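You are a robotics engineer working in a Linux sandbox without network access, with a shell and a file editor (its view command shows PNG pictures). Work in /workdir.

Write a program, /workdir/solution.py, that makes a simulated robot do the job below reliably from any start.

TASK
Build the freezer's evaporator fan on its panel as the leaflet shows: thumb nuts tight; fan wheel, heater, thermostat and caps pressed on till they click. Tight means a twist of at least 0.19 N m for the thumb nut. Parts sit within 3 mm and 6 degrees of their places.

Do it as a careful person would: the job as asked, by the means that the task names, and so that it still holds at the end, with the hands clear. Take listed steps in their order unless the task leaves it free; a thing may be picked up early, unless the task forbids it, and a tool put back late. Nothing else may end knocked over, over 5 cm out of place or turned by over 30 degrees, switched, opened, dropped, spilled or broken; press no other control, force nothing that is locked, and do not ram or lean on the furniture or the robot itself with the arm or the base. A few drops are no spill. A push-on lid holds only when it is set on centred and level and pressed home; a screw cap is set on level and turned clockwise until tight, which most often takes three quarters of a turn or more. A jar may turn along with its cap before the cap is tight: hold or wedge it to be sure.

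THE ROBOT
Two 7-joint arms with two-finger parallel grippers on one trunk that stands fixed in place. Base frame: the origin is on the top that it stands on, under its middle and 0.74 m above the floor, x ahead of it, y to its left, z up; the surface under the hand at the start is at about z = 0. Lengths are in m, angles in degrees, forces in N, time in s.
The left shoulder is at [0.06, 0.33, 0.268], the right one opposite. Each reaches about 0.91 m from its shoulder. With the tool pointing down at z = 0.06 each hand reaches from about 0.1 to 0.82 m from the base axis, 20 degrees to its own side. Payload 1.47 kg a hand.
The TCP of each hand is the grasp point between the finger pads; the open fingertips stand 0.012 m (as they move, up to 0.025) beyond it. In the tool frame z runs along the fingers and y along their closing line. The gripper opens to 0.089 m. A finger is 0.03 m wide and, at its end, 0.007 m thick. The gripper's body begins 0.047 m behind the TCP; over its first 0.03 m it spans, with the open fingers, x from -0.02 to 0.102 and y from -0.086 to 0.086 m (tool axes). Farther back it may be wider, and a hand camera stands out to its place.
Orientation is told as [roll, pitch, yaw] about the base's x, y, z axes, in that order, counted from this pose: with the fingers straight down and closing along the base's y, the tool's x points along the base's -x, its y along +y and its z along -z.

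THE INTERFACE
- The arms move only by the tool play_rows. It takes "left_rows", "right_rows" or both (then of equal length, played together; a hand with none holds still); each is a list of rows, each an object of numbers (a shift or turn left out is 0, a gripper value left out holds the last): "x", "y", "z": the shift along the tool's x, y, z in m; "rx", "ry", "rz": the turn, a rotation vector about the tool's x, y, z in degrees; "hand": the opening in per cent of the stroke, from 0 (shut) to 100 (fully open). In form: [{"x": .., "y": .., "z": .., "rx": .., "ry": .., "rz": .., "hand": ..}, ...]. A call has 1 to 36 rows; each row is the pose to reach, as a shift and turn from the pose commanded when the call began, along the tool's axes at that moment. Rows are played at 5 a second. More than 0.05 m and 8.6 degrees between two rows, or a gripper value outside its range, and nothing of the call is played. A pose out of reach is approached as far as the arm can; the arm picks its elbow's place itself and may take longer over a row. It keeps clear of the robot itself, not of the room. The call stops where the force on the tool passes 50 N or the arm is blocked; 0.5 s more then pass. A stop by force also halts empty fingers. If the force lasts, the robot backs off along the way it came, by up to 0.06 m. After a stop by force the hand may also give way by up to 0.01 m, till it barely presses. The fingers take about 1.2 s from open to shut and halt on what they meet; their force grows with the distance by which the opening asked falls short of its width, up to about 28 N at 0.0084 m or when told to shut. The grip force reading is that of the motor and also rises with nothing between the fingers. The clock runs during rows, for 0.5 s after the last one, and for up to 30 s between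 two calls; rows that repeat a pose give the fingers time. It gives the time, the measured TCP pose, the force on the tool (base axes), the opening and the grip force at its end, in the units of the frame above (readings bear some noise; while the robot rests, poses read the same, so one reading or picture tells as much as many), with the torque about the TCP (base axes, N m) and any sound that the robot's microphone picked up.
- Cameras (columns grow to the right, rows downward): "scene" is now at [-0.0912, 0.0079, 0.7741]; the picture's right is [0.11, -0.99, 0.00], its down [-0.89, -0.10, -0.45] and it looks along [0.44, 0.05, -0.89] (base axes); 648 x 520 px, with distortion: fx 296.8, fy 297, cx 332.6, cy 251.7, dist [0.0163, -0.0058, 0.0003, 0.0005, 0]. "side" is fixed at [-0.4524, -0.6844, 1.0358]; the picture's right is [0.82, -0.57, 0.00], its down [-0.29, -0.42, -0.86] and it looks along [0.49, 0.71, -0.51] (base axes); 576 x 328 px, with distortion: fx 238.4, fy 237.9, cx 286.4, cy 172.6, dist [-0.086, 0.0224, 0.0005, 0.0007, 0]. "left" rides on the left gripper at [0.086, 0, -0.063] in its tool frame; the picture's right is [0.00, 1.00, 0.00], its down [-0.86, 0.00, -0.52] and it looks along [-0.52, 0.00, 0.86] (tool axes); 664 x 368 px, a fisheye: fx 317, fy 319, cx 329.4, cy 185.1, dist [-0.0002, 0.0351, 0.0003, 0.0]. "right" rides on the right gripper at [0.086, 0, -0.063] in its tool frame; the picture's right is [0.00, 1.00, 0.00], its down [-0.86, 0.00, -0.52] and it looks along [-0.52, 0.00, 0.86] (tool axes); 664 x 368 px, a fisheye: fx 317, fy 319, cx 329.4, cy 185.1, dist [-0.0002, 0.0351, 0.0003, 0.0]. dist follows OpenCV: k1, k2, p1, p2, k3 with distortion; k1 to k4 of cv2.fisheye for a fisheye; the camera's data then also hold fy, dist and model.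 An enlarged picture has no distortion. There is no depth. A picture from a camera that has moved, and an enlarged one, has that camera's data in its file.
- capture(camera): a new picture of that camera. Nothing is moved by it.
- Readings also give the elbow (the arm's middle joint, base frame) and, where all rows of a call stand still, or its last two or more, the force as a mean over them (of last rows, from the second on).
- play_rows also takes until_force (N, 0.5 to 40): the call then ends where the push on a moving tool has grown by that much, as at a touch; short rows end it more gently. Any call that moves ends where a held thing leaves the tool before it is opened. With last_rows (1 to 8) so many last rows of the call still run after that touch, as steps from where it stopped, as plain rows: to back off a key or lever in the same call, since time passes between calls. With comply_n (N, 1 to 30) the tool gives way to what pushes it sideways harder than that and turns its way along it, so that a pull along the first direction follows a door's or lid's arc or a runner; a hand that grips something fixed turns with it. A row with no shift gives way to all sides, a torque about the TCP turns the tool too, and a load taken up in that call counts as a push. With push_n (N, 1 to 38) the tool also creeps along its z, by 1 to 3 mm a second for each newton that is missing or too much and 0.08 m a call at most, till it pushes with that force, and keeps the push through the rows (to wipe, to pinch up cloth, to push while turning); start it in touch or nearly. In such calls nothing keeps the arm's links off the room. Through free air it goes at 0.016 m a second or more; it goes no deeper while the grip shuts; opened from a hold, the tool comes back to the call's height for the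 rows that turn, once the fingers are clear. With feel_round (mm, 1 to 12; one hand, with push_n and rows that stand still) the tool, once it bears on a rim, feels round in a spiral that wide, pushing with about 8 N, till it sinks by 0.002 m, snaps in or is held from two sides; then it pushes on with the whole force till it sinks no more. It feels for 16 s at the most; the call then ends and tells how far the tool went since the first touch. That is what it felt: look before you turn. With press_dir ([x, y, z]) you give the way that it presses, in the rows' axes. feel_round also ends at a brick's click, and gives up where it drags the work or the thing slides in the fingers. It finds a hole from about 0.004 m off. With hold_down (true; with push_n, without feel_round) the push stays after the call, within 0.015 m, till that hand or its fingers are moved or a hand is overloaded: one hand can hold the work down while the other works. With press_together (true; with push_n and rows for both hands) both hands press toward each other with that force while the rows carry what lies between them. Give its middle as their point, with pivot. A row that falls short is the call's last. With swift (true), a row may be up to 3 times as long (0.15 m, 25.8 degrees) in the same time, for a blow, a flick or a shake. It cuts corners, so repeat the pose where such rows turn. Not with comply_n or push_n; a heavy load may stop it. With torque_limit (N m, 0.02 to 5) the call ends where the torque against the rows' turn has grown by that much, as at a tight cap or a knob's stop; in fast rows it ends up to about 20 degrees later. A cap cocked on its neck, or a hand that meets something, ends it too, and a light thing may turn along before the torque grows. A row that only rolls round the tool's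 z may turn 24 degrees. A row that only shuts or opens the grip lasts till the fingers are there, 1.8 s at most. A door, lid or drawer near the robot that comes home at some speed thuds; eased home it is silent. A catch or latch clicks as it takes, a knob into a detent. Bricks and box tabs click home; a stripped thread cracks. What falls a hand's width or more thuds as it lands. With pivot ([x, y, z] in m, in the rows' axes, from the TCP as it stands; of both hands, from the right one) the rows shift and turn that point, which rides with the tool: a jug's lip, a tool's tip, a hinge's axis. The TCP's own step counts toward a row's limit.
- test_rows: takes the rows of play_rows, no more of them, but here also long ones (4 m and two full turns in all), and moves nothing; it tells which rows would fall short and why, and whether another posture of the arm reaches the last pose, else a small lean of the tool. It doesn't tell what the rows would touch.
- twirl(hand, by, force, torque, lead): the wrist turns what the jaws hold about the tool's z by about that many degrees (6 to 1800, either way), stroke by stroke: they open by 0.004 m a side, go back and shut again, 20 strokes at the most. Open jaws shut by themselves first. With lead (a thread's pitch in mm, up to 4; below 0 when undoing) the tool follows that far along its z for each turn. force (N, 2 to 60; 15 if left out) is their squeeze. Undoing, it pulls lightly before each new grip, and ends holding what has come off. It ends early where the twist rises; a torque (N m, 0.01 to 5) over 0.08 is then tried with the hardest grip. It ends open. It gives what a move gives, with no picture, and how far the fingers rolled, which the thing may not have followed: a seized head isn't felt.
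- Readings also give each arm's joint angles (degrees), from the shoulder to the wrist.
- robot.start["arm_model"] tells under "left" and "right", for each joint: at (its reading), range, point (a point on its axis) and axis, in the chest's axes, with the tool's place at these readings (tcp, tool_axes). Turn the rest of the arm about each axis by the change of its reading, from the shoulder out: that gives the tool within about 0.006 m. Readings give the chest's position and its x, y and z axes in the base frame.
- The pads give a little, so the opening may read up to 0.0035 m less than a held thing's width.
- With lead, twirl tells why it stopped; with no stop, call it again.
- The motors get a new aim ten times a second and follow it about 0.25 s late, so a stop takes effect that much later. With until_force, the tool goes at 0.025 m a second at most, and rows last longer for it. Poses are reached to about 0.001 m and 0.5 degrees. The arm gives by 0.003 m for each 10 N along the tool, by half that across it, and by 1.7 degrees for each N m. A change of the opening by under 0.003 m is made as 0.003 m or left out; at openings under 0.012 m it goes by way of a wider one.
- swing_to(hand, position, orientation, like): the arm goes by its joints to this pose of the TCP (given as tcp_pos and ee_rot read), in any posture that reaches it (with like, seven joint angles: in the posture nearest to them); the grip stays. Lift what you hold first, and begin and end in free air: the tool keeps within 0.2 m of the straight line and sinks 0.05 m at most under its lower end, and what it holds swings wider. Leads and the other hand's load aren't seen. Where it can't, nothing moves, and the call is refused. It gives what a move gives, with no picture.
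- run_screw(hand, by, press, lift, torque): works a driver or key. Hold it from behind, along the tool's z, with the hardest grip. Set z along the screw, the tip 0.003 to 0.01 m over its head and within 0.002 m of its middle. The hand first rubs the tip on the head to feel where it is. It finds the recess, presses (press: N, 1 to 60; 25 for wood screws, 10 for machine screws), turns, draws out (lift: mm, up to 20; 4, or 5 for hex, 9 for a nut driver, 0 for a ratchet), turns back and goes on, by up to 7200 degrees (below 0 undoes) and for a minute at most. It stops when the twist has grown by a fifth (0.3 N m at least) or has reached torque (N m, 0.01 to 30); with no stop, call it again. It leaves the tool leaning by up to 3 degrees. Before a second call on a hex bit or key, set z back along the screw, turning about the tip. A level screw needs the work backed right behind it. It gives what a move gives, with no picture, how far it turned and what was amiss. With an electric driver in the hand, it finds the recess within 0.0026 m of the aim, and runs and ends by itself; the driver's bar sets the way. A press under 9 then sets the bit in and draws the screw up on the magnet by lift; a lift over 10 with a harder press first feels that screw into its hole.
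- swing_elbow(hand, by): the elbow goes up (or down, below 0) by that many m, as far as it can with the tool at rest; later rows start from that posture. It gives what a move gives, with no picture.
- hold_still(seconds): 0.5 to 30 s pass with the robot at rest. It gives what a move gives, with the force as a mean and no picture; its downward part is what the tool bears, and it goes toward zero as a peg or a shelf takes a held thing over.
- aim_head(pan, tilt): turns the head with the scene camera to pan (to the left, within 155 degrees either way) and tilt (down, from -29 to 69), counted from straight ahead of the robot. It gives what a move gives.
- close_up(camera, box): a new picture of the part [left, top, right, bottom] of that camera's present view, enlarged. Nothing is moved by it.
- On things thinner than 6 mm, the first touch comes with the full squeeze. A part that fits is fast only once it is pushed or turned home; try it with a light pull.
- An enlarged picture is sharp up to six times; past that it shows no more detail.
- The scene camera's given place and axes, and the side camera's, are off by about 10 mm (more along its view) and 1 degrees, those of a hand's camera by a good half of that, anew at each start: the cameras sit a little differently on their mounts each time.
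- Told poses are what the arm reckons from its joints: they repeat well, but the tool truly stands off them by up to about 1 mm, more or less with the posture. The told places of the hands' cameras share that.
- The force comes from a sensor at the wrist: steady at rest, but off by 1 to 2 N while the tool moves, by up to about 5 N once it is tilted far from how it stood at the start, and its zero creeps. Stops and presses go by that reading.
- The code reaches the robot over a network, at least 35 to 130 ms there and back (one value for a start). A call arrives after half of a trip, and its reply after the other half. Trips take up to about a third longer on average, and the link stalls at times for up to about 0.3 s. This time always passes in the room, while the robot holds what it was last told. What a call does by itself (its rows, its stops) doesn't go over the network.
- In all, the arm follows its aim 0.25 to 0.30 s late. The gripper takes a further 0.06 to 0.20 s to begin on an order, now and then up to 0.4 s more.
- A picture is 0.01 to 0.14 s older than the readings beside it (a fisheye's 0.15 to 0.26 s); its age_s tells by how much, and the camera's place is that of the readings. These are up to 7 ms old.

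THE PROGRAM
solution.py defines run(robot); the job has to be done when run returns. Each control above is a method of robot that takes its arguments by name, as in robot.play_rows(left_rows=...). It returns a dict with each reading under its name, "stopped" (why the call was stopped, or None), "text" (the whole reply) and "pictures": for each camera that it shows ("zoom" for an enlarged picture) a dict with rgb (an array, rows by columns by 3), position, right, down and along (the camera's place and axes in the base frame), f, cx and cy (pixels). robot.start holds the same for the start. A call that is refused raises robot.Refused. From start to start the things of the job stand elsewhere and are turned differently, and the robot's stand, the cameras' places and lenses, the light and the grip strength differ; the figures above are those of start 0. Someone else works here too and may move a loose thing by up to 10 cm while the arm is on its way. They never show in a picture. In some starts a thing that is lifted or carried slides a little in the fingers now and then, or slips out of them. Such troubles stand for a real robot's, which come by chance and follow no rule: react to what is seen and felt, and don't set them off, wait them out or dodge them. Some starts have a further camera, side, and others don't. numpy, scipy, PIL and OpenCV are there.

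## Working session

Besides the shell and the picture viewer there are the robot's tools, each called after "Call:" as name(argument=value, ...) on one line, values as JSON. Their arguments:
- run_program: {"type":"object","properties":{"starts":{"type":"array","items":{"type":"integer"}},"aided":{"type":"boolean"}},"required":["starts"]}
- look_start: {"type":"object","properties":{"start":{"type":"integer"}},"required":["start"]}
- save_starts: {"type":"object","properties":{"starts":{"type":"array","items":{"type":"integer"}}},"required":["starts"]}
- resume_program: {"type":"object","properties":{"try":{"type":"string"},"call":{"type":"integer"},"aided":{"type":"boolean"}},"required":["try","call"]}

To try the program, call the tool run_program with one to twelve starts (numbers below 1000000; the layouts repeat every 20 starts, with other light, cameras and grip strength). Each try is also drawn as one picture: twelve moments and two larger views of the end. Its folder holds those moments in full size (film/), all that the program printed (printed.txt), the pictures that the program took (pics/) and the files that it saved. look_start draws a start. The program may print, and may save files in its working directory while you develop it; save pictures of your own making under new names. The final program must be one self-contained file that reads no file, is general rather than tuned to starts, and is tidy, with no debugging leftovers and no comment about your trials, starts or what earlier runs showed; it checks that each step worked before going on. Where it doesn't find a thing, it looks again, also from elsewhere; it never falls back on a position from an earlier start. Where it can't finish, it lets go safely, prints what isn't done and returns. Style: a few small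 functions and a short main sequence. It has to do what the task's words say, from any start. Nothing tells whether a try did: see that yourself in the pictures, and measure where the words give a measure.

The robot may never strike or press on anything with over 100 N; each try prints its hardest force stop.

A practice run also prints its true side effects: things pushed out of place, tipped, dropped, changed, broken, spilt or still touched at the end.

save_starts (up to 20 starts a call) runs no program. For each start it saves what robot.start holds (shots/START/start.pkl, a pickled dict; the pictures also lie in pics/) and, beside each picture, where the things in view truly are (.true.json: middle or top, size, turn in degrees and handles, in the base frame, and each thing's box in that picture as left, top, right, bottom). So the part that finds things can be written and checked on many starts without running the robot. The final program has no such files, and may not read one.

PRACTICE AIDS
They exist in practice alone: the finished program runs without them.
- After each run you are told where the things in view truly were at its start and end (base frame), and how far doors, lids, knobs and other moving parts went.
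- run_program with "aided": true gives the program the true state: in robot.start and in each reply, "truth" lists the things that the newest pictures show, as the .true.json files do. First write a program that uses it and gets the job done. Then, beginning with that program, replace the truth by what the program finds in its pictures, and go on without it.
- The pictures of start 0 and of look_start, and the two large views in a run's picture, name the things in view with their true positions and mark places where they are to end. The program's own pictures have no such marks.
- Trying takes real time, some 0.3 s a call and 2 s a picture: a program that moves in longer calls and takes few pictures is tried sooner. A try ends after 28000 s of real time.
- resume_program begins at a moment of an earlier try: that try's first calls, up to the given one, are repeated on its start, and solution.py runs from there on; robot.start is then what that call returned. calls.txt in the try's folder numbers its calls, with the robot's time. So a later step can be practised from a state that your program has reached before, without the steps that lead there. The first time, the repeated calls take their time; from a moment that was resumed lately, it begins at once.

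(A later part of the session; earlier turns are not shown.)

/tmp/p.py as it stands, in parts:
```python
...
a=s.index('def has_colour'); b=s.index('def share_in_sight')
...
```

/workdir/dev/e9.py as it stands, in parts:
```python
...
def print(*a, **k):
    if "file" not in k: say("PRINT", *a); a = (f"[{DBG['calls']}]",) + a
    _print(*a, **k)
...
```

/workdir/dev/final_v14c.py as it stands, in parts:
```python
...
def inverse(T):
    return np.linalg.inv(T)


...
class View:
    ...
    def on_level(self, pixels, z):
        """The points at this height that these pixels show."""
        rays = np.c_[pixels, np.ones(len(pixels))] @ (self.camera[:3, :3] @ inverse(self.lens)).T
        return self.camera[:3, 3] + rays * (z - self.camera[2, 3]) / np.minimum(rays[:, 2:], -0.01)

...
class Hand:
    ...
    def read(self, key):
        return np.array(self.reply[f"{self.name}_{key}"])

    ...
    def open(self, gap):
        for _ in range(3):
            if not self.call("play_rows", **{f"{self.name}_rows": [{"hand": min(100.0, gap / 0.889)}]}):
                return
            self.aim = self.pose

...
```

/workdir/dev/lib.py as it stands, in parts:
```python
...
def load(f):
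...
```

View /workdir/viz/a.png

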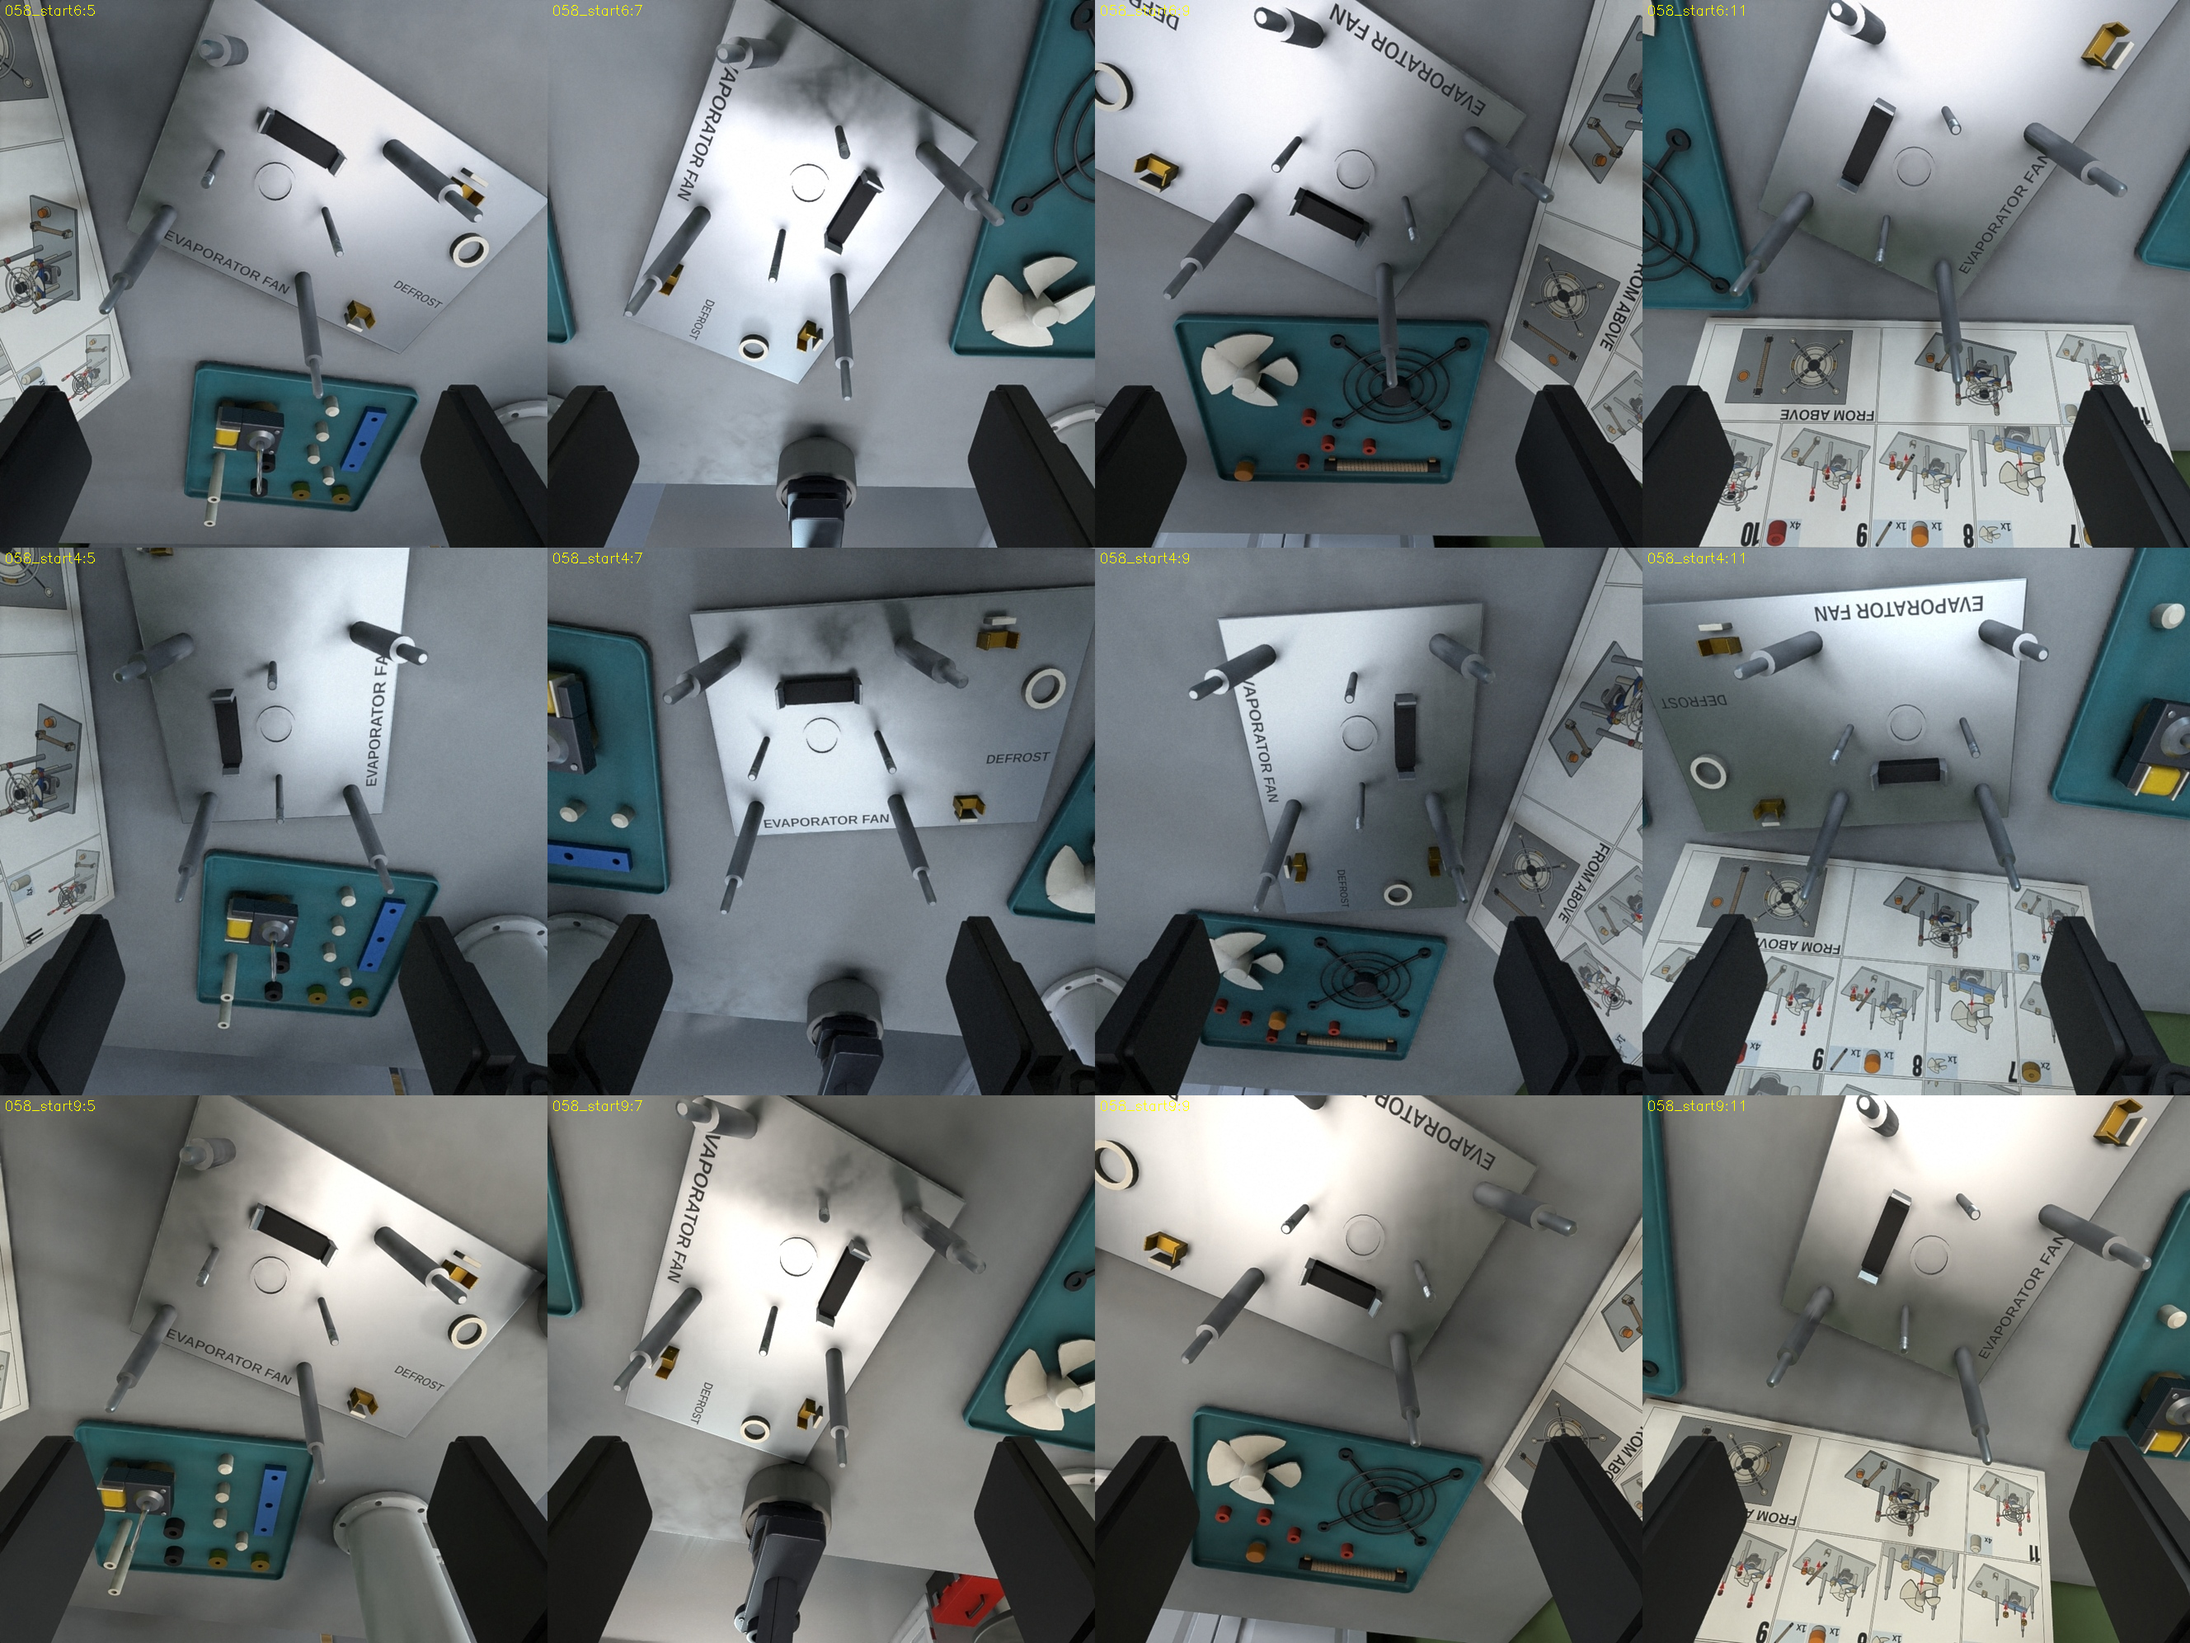

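```bash
cd /workdir; cat > dev/leaf.py <<'E'
exec(open('/workdir/dev/lib.py').read())
def cam(run):
    v=load(f'/workdir/runs/{run}/v0011.pkl'); w=load(sorted(glob.glob(f'/workdir/runs/{run}/v001[3-9].pkl'))[0])
    v.camera=v.tool@w.hand['mount']; v.bench=w.bench; return v
s=2656/2212
for run,oy,pts,line in (('058_start6',0,[(1724,321),(2156,327)],[(1700,428),(2150,430)]),('058_start4',553,[(1703,851),(2109,893)],[(1700,955),(2050,980)])):
    v=cam(run); P=v.on_level((np.array(pts)-(1659,oy))*s,0); print(run,P,np.linalg.norm(P[0]-P[1]))
v=cam('058_start6'); cv2.imwrite('viz/a.png',cv2.resize(v.rgb[350:,:,::-1],None,fx=3,fy=3,interpolation=cv2.INTER_CUBIC))
E
python3 dev/leaf.py
```

```text
058_start6 [[ 530.8  -186.5     0.  ]
 [ 529.09  242.74    0.  ]] 429.24577130642297
058_start4 [[ 527.24 -121.44    0.  ]
 [ 525.82  305.16    0.  ]] 426.60379277487283[ WARN:0@0.580] global loadsave.cpp:1063 imwrite_ Unsupported depth image for selected encoder is fallbacked to CV_8U.
```

View /workdir/viz/a.png

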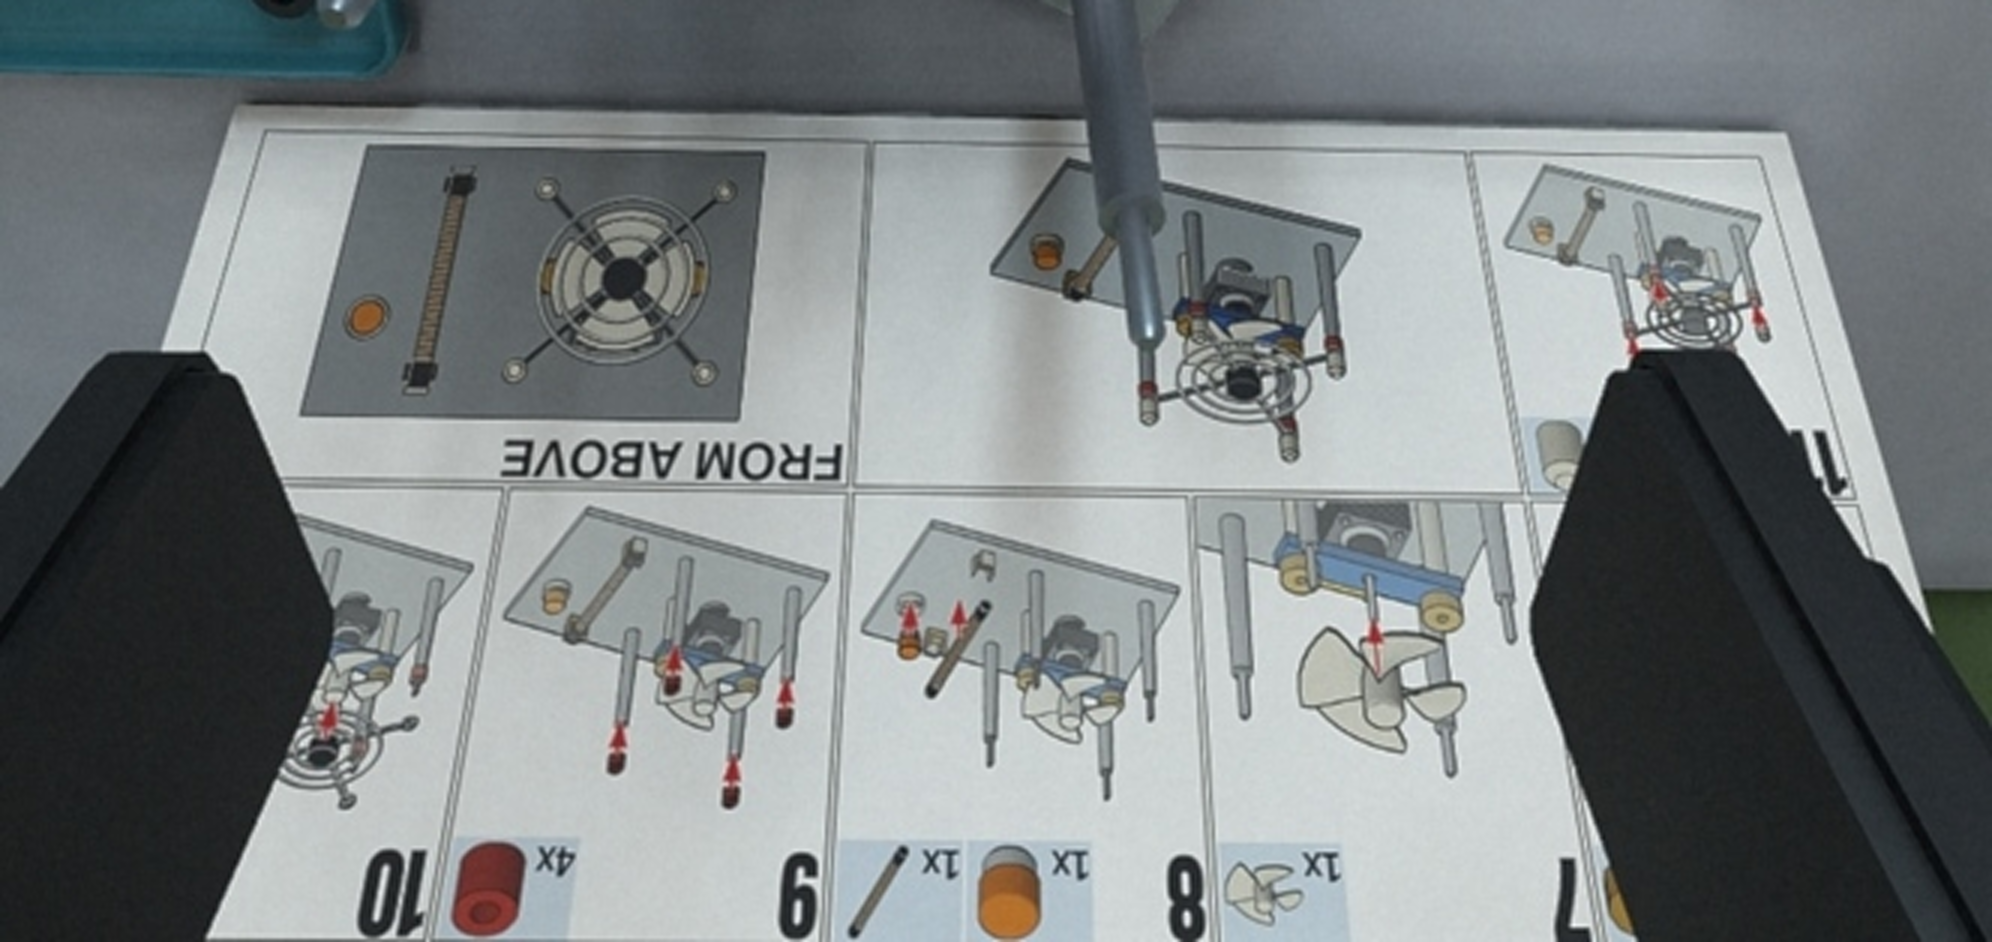

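```bash
cd /workdir; cat >> dev/leaf.py <<'E'
px=lambda p:np.array([(x/3-1/3,y/3+350-1/3) for x,y in p])
def rays(p): return np.c_[px(p),np.ones(len(p))]@(v.camera[:3,:3]@inverse(v.lens)).T
def onplane(p,x0,z0,lean):
    n=np.array([np.cos(np.radians(lean)),0,-np.sin(np.radians(lean))]); r=rays(p); c=v.camera[:3,3]
    return c+r*(((np.array([x0,0,z0])-c)@n)/(r@n))[:,None]
for z0 in (0,3,6):
  x0=v.on_level(px([(236,106),(1786,134)]),z0)[:,0].mean()
  for lean in (10,15,20,25,30):
    P=onplane([(236,106),(162,350),(1786,134),(1935,635)],x0,z0,lean); print(z0,lean,P[:,1],P[:,2])
z0=0;lean=float(os.environ.get('LEAN',20)); x0=v.on_level(px([(236,106),(1786,134)]),z0)[:,0].mean()
P=onplane([(236,106),(1786,134),(367,146),(765,153),(739,421),(300,415),(265,131),(1760,157),(871,141),(850,488),(1468,152),(1527,497),(1193,493),(507,487),(430,940),(828,940)],x0,z0,lean)
print(np.c_[P[:,1]-P[:2,1].mean(),P[:,2]/np.cos(np.radians(lean))])
E
python3 dev/leaf.py 2>/dev/null
```

```text
058_start6 [[ 530.8  -186.5     0.  ]
 [ 529.09  242.74    0.  ]] 429.24577130642297
058_start4 [[ 527.24 -121.44    0.  ]
 [ 525.82  305.16    0.  ]] 426.60379277487283
0 10 [-186.35 -171.35  241.64  211.81] [ -0.29  74.15   0.29 132.99]
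0 15 [-186.33 -175.52  241.65  219.91] [ -0.26  69.21   0.26 126.38]
0 20 [-186.31 -179.33  241.67  227.59] [ -0.24  64.69   0.24 120.13]
0 25 [-186.3  -182.88  241.69  234.97] [ -0.22  60.48   0.22 114.11]
0 30 [-186.29 -186.25  241.7   242.19] [ -0.2   56.49   0.2  108.22]
3 10 [-184.3  -169.46  239.32  209.79] [  2.71  76.39   3.29 134.64]
3 15 [-184.28 -173.59  239.33  217.82] [  2.74  71.5    3.26 128.1 ]
3 20 [-184.27 -177.36  239.35  225.41] [  2.76  67.03   3.24 121.9 ]
3 25 [-184.26 -180.87  239.37  232.72] [  2.78  62.86   3.22 115.94]
3 30 [-184.24 -184.2   239.38  239.86] [  2.8   58.92   3.2  110.12]
6 10 [-182.26 -167.57  237.    207.78] [  5.72  78.64   6.28 136.28]
6 15 [-182.24 -171.65  237.01  215.72] [  5.74  73.79   6.26 129.81]
6 20 [-182.22 -175.38  237.03  223.24] [  5.76  69.37   6.24 123.68]
6 25 [-182.21 -178.86  237.05  230.47] [  5.78  65.25   6.22 117.78]
6 30 [-182.2  -182.16  237.06  237.54] [  5.8   61.34   6.2  112.01]
[[-213.99   -0.26]
 [ 213.99    0.26]
 [-175.02   11.59]
 [ -68.62   11.72]
 [ -66.58   84.21]
 [-169.09   84.11]
 [-203.5     7.47]
 [ 203.97    7.8 ]
 [ -40.36    7.43]
 [ -39.38   99.26]
 [ 123.06    7.76]
 [ 116.82   99.48]
 [  39.39   99.47]
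 [-117.25   99.93]
 [-112.41  183.13]
 [ -37.47  182.8 ]]
```

```bash
cd /workdir; LEAN=30 python3 dev/leaf.py 2>/dev/null | tail -16; ls -d runs/05[0-8]_* | tr '\n' ' '; for r in runs/0[345]*; do [ -f $r/v0011.pkl ] && echo $r; done | sed 's/.*start//' | sort -n | uniq | tr '\n' ' '; nproc
```

```text
[[-213.99   -0.24]
 [ 213.99    0.24]
 [-175.99   10.66]
 [ -68.97   10.78]
 [ -68.95   80.43]
 [-175.97   80.34]
 [-204.24    6.86]
 [ 204.8     7.16]
 [ -40.48    6.83]
 [ -40.76   95.57]
 [ 123.56    7.12]
 [ 123.62   95.79]
 [  42.14   95.78]
 [-122.75   96.25]
 [-122.43  184.47]
 [ -39.92  184.11]]
runs/050_start26 runs/050_start27 runs/050_start28 runs/050_start29 runs/050_start30 runs/050_start31 runs/050_start32 runs/050_start33 runs/051_start27 runs/052_start84 runs/052_start85 runs/052_start86 runs/052_start87 runs/052_start88 runs/052_start89 runs/052_start90 runs/052_start91 runs/052_start92 runs/052_start93 runs/052_start94 runs/052_start95 runs/053_start28 runs/054_start0 runs/055_start0 runs/056_start0 runs/056_start3 runs/057_start12 runs/057_start28 runs/057_start5 runs/057_start8 runs/058_start1 runs/058_start13 runs/058_start15 runs/058_start16 runs/058_start19 runs/058_start2 runs/058_start3 runs/058_start4 runs/058_start5 runs/058_start6 runs/058_start7 runs/058_start9 0 1 2 3 4 5 6 7 8 9 10 11 12 13 14 15 16 17 18 19 20 21 22 23 24 25 26 27 28 29 30 31 32 33 34 35 36 37 38 39 41 42 43 44 45 49 51 59 60 61 62 63 64 65 66 67 68 69 70 71 72 76 79 2
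```

```bash
cd /workdir; for s in 6 16; do grep -n "DROP 8" -A6 runs/058_start$s/log.txt | cut -c1-170; done; grep -n "DROP 4" -A70 runs/058_start15/log.txt | grep -v "  fit" | cut -c1-200 | head -50; grep -n -B8 -A6 "hardest press\|force on the tool" runs/058_start9/log.txt | cut -c1-250 | head -40
```

```text
367:[336 844s] DROP 8 fan wheel path [  -0.66   20.06  201.3    -0.01   -0.03 -179.95]
368-[337 845s] play_rows right  [365.9  -2.3 245.4] [0.1, 0.0, -177.6] F [-0.1, -0.9, -1.1] gap 26.4 
369-[338 846s] hold_still right {'seconds': 0.5} [365.9  -2.3 245.4] [0.1, 0.0, -177.6] F [-0.2, -0.8, -1.1] gap 26.4 
370-[339 848s] play_rows right  [365.9  -2.3 245.4] [0.1, 0.0, -177.6] F [-0.3, -0.9, -1.0] gap 0.0 
371-[340 849s] play_rows right  [365.9  -2.3 245.4] [0.1, 0.0, -177.6] F [-0.3, -0.9, -1.0] gap 30.0 
372-[340 849s] PRINT fan wheel: the part slipped out of the fingers
373-[341 851s] swing_to right  [ 239.6 -520.3  299.9] [0.2, -0.1, -180.0] F [-0.4, -1.0, -1.1] gap 30.0 [-48 -44   1 141   0  82 -47]
479:[429 1089s] DROP 8 fan wheel path [ 52.89 113.79 200.63  -0.04   0.28 179.79]
480-[430 1090s] play_rows right  [322.1 -78.2 244.9] [0.1, 0.1, -146.9] F [0.3, 0.1, 0.4] gap 26.4  heard: thud
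481-[431 1091s] hold_still right {'seconds': 0.5} [322.1 -78.2 244.8] [0.1, 0.1, -146.9] F [0.5, 0.1, 0.4] gap 26.4 
482-[432 1093s] play_rows right  [322.1 -78.2 244.8] [0.1, 0.1, -146.9] F [0.4, 0.0, 0.4] gap 0.0 
483-[433 1094s] play_rows right  [322.1 -78.2 244.8] [0.1, 0.1, -146.9] F [0.4, 0.1, 0.3] gap 30.0 
484-[433 1094s] PRINT fan wheel: the part slipped out of the fingers
485-[434 1094s] TRUTH [482, -127, 15]/178
193:[175 370s] DROP 4 bush lift [  60.65 -465.22  143.58   -0.19   -0.18 -169.37]
194-[176 371s] play_rows left  [366.5 447.6 174.6] [0.0, 0.2, -104.9] F [-0.2, -0.2, 0.4] gap 26.9  heard: thud
195-[177 372s] hold_still right {'seconds': 0.5} [ 239.9 -519.9  300. ] [-0.1, 0.2, -179.9] F [0.1, -0.1, 0.0] gap 32.8 
196-[178 373s] play_rows left  [366.5 447.6 174.6] [0.0, 0.2, -104.9] F [-0.3, -0.2, 0.3] gap 21.6 
197-[179 375s] play_rows left  [366.4 447.5 244.8] [0.1, 0.2, -104.9] F [0.3, -0.2, 0.3] gap 21.6 
198-[180 378s] swing_to left  [341.1 -21.7 244.7] [0.0, 0.1, 144.6] F [-0.1, -0.1, 0.3] gap 21.6 [ 51  -4   1 119   0  65  16]
199-[181 378s] CROWD 9 dislike 3 lean 0
202-[184 386s] play_rows left  [341.3 -20.7 245.1] [-0.1, 0.1, 144.6] F [0.0, -0.2, 0.3] gap 0.0 
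203-[185 387s] play_rows left  [341.3 -20.7 245.1] [-0.1, 0.1, 144.6] F [0.0, -0.1, 0.3] gap 29.9 
204-[185 387s] PRINT bush: the part slipped out of the fingers
205-[186 390s] swing_to left  [240.2 520.  300.2] [0.1, -0.1, 179.9] F [-0.1, 0.0, 0.0] gap 29.9 [-48 -44   1 141   1  82 -48]
206-[187 391s] play_rows right  [ 239.9 -519.9  300. ] [-0.1, 0.2, -179.9] F [0.1, 0.1, 0.1] gap 32.8 
207-[188 394s] swing_to right  [341.2 -19.9 244.6] [0.1, -0.1, -170.6] F [-0.1, -0.4, -0.3] gap 32.8 [ 46 -10   2 125   0  65  38]
208-[189 394s] CROWD 11 dislike 3 lean 0
210-[191 402s] play_rows right {'until_force': 5} [340.8 -21.1 109.3] [0.1, -0.1, -170.6] F [-0.2, -0.6, 0.2] gap 32.8 
214-[193 402s] SEATED bush none
215-[194 406s] play_rows right  [340.9 -21.  109.5] [0.1, -0.1, -170.6] F [-0.1, -0.2, 0.2] gap 7.7 
216-[195 407s] play_rows right {'until_force': 6} [340.8 -21.  104.9] [0.1, -0.1, -170.6] F [-0.3, -0.2, 0.3] gap 7.7 
217-[196 410s] play_rows right {'until_force': 14} [340.9 -21.   87.9] [0.1, -0.1, -170.6] F [0.1, -0.6, 1.1] gap 7.7 
218-[197 412s] play_rows right  [340.7 -21.  111.1] [0.0, -0.1, -170.6] F [-0.1, -0.2, 0.0] gap 7.7 
219-[198 413s] play_rows right  [340.7 -21.  111. ] [0.1, -0.1, -170.6] F [-0.1, -0.1, -0.3] gap 29.6 
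223-[200 413s] SEATED bush none
224-[200 413s] PRINT bush: the part is not on its seat
225-[201 418s] play_rows right  [340.3 -21.4 245. ] [0.1, -0.1, -170.6] F [0.0, 0.0, -0.2] gap 29.6 
226-[202 418s] SEEN bush tilt 60 17@[ 216. -211.    4.]
227-[202 418s] SEEN bush tilt 90 14@[ 297. -189.    4.]
228-[202 418s] TRUTH [367, 448, 11]/0 [341, -21, 19]/0
229-[203 430s] swing_to right  [ 248.5 -217.7  245.2] [0.2, 34.9, -10.4] F [0.3, 0.0, -0.2] gap 29.6 [  70  -37  -46  139   -1   95 -134]
230-[204 430s] CROWD 104 dislike 174 lean 35
231-[205 430s] TRUTH [367, 448, 11]/0 [341, -21, 19]/0
232-[205 430s] PRINT bush: things no longer lie as they did
233-[206 430s] TRUTH [367, 448, 11]/0 [341, -21, 19]/0
234-[207 444s] play_rows right  [ 248.6 -217.6  245.2] [0.1, 34.9, -10.5] F [0.0, 0.0, -0.4] gap 32.5 
235-[208 449s] swing_to right  [340.7 -21.2 245.4] [0.2, 0.1, -170.3] F [-0.2, -0.2, -0.3] gap 32.5 [ 50 -10  -2 125  -1  65  38]
236-[209 449s] CROWD 11 dislike 3 lean 0
238-[211 456s] play_rows right {'until_force': 5} [341.1 -21.3 110. ] [0.1, 0.1, -170.7] F [0.1, -0.1, 0.4] gap 32.5 
242-[213 456s] SEATED bush none
243-[214 460s] play_rows right  [341.1 -21.2 110.1] [0.1, 0.1, -170.7] F [0.4, -0.2, 0.6] gap 7.1 
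244-[215 461s] play_rows right {'until_force': 6} [340.4 -21.3 104.3] [0.1, 0.1, -170.7] F [-0.2, -0.1, 0.5] gap 7.1 
245-[216 465s] play_rows right {'until_force': 14} [340.8 -20.8  87.9] [0.1, 0.1, -170.7] F [-0.2, -0.5, 0.7] gap 7.1 
246-[217 466s] play_rows right  [340.6 -21.3 110.8] [0.1, 0.1, -170.7] F [-0.5, -0.1, -0.2] gap 7.1 
247-[218 468s] play_rows right  [340.6 -21.3 110.7] [0.1, 0.1, -170.7] F [-0.6, -0.2, 0.1] gap 29.9 
251-[220 468s] SEATED bush none
252-[220 468s] PRINT bush: the part is not on its seat
253-[221 472s] play_rows right  [340.6 -21.7 245.3] [0.1, 0.1, -170.7] F [-0.3, 0.0, -0.3] gap 29.9 
254-[222 472s] TRUTH [367, 448, 11]/0 [341, -21, 19]/0
255-[223 482s] swing_to right  [ 329.8 -230.8  244.6] [0.2, -0.2, -90.1] F [0.0, 0.1, 0.5] gap 29.9 [ 21 -38   0 147   0  70 -69]
256-[224 482s] SEEN bush tilt 90 12@[ 248. -235.    4.]
257-[224 482s] TRUTH [367, 448, 11]/0 [341, -21, 19]/0
258-[225 492s] swing_to right  [ 412.8 -330.5  437.1] [0.1, 50.2, 179.9] F [-0.2, -0.9, 0.6] gap 29.9 [  0 -60   0 150   0  40   0]
347-[305 829s] play_rows left  [282.2  95.4 244.5] [-0.1, 0.0, 90.1] F [-0.4, 0.2, 0.2] gap 32.6 
348-[306 852s] swing_to left  [281.2  95.1 244.6] [0.0, -0.1, -90.2] F [-0.5, 0.4, 0.2] gap 32.6 [ 46 -30   0 142   0  68 136]
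349-[307 852s] CROWD 34 dislike 1112 lean 0
350-[308 852s] TRUTH [276, 50, 19]/0 [281, 90, 19]/0
351-[309 854s] play_rows left  [281.1  95.1 244.6] [0.0, -0.1, -90.2] F [-0.4, 0.5, 0.1] gap 32.6 
352-[310 861s] play_rows left {'until_force': 8} [281.5  95.   81.7] [0.0, -0.1, -90.2] F [-0.5, 0.5, 0.0] gap 32.6 
353-[311 861s]    fit bush 0.98/349 [281.68  89.38  11.75  -0.01   0.05   0.  ] tilt 0
354-[311 861s] SEEN bush tilt 0 236@[282.  89.  12.]
355:[312 865s] play_rows left {'until_force': 6} [281.5  94.8  74.1] [0.0, -0.1, -90.2] F [-0.5, 0.3, 0.2] gap 32.6  stopped in row 4 (left hand): the force on the tool passed its limit at 50 N (the readings are from after the stop)
356-[313 867s] play_rows left  [281.9  94.8  84.2] [0.0, -0.1, -90.2] F [-0.4, 0.5, 0.0] gap 32.6 
357-[313 867s] PRINT bush: the fingers did not get to the part
358-[314 868s] play_rows left  [281.5  94.6 244.8] [0.0, -0.1, -90.2] F [-0.5, 0.6, 0.3] gap 32.6 
359-[315 892s] swing_to left  [306.  179.1 244.5] [0.2, 62.0, 75.1] F [-0.3, 1.1, 0.0] gap 32.6 [ 66 -73 -71 157  -4  60 -83]
360-[316 892s] CROWD 10 dislike 1214 lean 62
361-[317 892s] TRUTH [276, 50, 19]/0 [281, 90, 19]/0
```

```bash
cd /workdir; python3 - <<'E'
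import re,glob,collections,numpy as np
R=collections.defaultdict(lambda:([],[]))
for f in sorted(glob.glob('runs/04[4-9]_*/log.txt')+glob.glob('runs/05[3-8]_*/log.txt')):
    seen=collections.defaultdict(list)
    for l in open(f):
        m=re.match(r'\[(\d+) \d+s\] SEEN (.*?) tilt (\d+) (.*)',l)
        if m:
            for s,p in re.findall(r'(\d+)@\[(.*?)\]',m[4]): seen[m[1]].append((m[2],int(m[3]),int(s),np.array(p.split(),float)))
        m=re.match(r'\[(\d+) \d+s\] TRUTH(.*)',l)
        if m and seen[m[1]]:
            T=[np.array(p.split(','),float) for p in re.findall(r'\[(.*?)\]',m[2])]
            for name in {s[0] for s in seen[m[1]]}:
                if name in('thermostat','heater'): continue
                b=max((s for s in seen[m[1]] if s[0]==name),key=lambda s:s[2])
                real=any(np.hypot(*(t-b[3])[:2])<15 for t in T)
                R[name][0 if real else 1].append(b[2])
for k,(a,b) in R.items(): print(k,'real',sorted(a)[:40],len(a),'\n    phantom',sorted(b)[::-1][:40],len(b))
E
grep -n "SEEN\|PRINT" runs/058_start15/log.txt | sed -n 8,70p | cut -c1-110
```

```text
spacer real [21, 25, 30, 31, 32, 36, 40, 40, 41, 41, 43] 11 
    phantom [34, 33] 2
grommet real [14, 16, 16, 17, 17, 18, 19, 20, 23, 24, 24, 25, 26, 26, 26, 27, 27, 27, 28, 28, 28, 28, 28, 28, 28, 28, 28, 28, 28, 28, 28, 28, 28, 29, 29, 29, 29, 29, 29, 29] 63 
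    phantom [28, 26, 25, 16, 9] 5
guard real [221, 251, 286, 319, 322, 324, 327, 337, 337, 346, 350, 359, 364, 365, 369, 380, 382, 393, 396, 398, 399, 401, 411, 417, 420, 422, 423, 427, 428, 429, 431, 434, 435, 461, 461, 470, 531, 533, 542, 543] 42 
    phantom [433, 267, 216, 178] 4
fan wheel real [79, 101, 101, 106, 107, 108, 110, 112, 113, 114, 114, 115, 115, 115, 115, 115, 116, 116, 116, 116, 117, 117, 117, 117, 117, 117, 118, 118, 118, 119, 119, 119, 119, 119, 119, 119, 119, 119, 119, 120] 50 
    phantom [] 0
cap real [8, 12] 2 
    phantom [44, 40, 38, 35, 35, 34, 34, 34, 33, 33, 33, 33, 32, 32, 32, 32, 32, 32, 31, 31, 31, 30, 30, 29, 29, 27, 26, 25, 24, 23, 22, 22, 21, 21, 20, 20, 19, 18, 17, 17] 59
thumb nut real [15, 15, 15, 18, 20, 22, 23, 23, 23, 24, 24, 24, 24, 24, 24, 24, 25, 25, 25, 25, 25, 25, 26, 27, 27, 27, 27, 28, 28, 28, 28, 29, 29, 29, 29, 29, 30, 31, 32, 33] 47 
    phantom [42, 41, 37, 31, 23, 22, 21, 18, 18, 16, 16, 15, 15, 14, 14, 10, 9, 8] 18
strap real [60, 61, 66, 69, 70, 79, 83, 91, 93] 9 
    phantom [88] 1
bush real [18, 19, 21, 24, 24, 25, 26, 26, 26, 27, 27, 28, 29, 31, 33, 33, 35, 37] 18 
    phantom [29, 26, 26, 26, 25, 25, 25, 24, 24, 24, 23, 23, 21, 21, 21, 21, 20, 20, 20, 20, 19, 19, 19, 19, 19, 19, 18, 18, 18, 18, 18, 17, 17, 17, 16, 16, 16, 16, 16, 15] 64
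motor real [] 0 
    phantom [150, 138, 135, 134, 126, 113, 110, 105] 8
21:[24 84s] SEEN thumb nut tilt 0 31@[254. 463.   4.] 32@[309. 454.   4.]
22:[24 84s] SEEN bush tilt 0 36@[358. 392.   4.] 35@[367. 449.   4.]
23:[24 84s] SEEN cap tilt 0 40@[286. 281.   4.] 40@[293. 325.   4.] 36@[300. 370.   4.] 35@[276. 416.   4.]
24:[24 84s] SEEN spacer tilt 0 38@[418. 388.   4.] 38@[427. 442.   4.] 38@[418. 388.   4.]
112:[104 219s] PRINT bush: the part slipped out of the fingers
143:[132 267s] PRINT motor: the part slipped out of the fingers
144:[133 267s] SEEN motor tilt 0 96@[339.  43.   3.] 121@[342.  48.   9.] 112@[338.  49.   4.] 135@[344.  47. 
186:[169 358s] SEEN bush tilt 0 243@[367. 448.   4.]
204:[185 387s] PRINT bush: the part slipped out of the fingers
224:[200 413s] PRINT bush: the part is not on its seat
226:[202 418s] SEEN bush tilt 60 17@[ 216. -211.    4.]
227:[202 418s] SEEN bush tilt 90 14@[ 297. -189.    4.]
232:[205 430s] PRINT bush: things no longer lie as they did
252:[220 468s] PRINT bush: the part is not on its seat
256:[224 482s] SEEN bush tilt 90 12@[ 248. -235.    4.]
268:[235 511s] PRINT bush: the part is not where it was
270:[237 516s] SEEN bush tilt 60 18@[ 259. -160.    4.]
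280:[246 537s] SEEN bush tilt 90 11@[ 287. -195.    4.]
282:[246 537s] PRINT bush: things no longer lie as they did
289:[253 560s] PRINT bush: the part is not where it was
291:[255 564s] SEEN bush tilt 60 18@[ 216. -221.    4.] 20@[ 216. -225.    4.] 19@[ 216. -223.    4.] 20@[ 216
301:[263 583s] PRINT bush: things no longer lie as they did
326:[283 632s] PRINT bush: the part is not on its seat
330:[287 647s] SEEN bush tilt 90 11@[ 251. -237.    4.] 9@[ 475. -289.    4.]
342:[298 677s] PRINT bush: the part is not where it was
368:[319 723s] PRINT bush: the part is not on its seat
372:[323 737s] SEEN bush tilt 90 9@[ 251. -237.    4.]
377:[327 751s] SEEN bush tilt 90 9@[ 251. -231.    4.] 14@[ 287. -194.    4.]
379:[327 751s] PRINT bush: things no longer lie as they did
386:[334 773s] PRINT bush: the part is not where it was
388:[336 777s] SEEN bush tilt 90 10@[ 286. -196.    4.]
395:[342 795s] PRINT bush: the part is not where it was
397:[344 799s] SEEN bush tilt 90 9@[ 285. -197.    4.] 9@[ 292. -191.    4.]
406:[352 817s] SEEN bush tilt 90 7@[ 290. -197.    4.] 7@[ 257. -232.    4.] 10@[ 248. -239.    4.]
408:[352 817s] PRINT bush: things no longer lie as they did
417:[361 841s] SEEN bush tilt 90 8@[ 252. -230.    4.]
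419:[361 841s] PRINT bush: things no longer lie as they did
428:[370 862s] SEEN bush tilt 60 19@[ 278. -160.    4.] 18@[ 266. -160.    4.]
430:[370 862s] PRINT bush: things no longer lie as they did
433:[373 873s] SEEN bush tilt 90 8@[ 285. -197.    4.] 16@[ 252. -199.    4.] 16@[ 291. -237.    4.] 12@[ 256.
435:[373 873s] PRINT bush: things no longer lie as they did
439:[376 884s] PRINT bush: things no longer lie as they did
464:[396 932s] PRINT bush: the part is not on its seat
470:[402 955s] SEEN bush tilt 60 18@[ 291. -231.    4.] 19@[ 289. -228.    4.]
473:[403 966s] PRINT bush: the arm can't get there
474:[403 966s] PRINT bush: the arm can't get there
477:[406 970s] SEEN bush tilt 90 11@[ 282. -199.    4.]
479:[406 970s] PRINT bush: things no longer lie as they did
488:[414 988s] PRINT bush: things no longer lie as they did
513:[434 1036s] PRINT bush: the part is not on its seat
519:[440 1059s] SEEN bush tilt 60 15@[ 293. -232.    4.] 19@[ 289. -228.    5.]
520:[440 1059s] SEEN bush tilt 90 8@[ 482. -286.    4.]
523:[441 1068s] PRINT bush: the arm can't get there
524:[441 1068s] PRINT bush: the arm can't get there
527:[444 1075s] SEEN bush tilt 90 11@[ 471. -184.    4.]
529:[444 1075s] PRINT bush: things no longer lie as they did
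533:[447 1087s] PRINT bush: things no longer lie as they did
553:[462 1122s] PRINT bush: the part is not on its seat
559:[468 1144s] SEEN bush tilt 60 15@[ 293. -232.    4.] 16@[ 288. -228.    4.]
562:[469 1154s] PRINT bush: the arm can't get there
563:[469 1154s] PRINT FAILED 4 the bush could not be put on
564:[469 1154s] PRINT Stopped: the bush could not be put on. Not put on: bush, strap, thumb nut, thumb nut, fa
```

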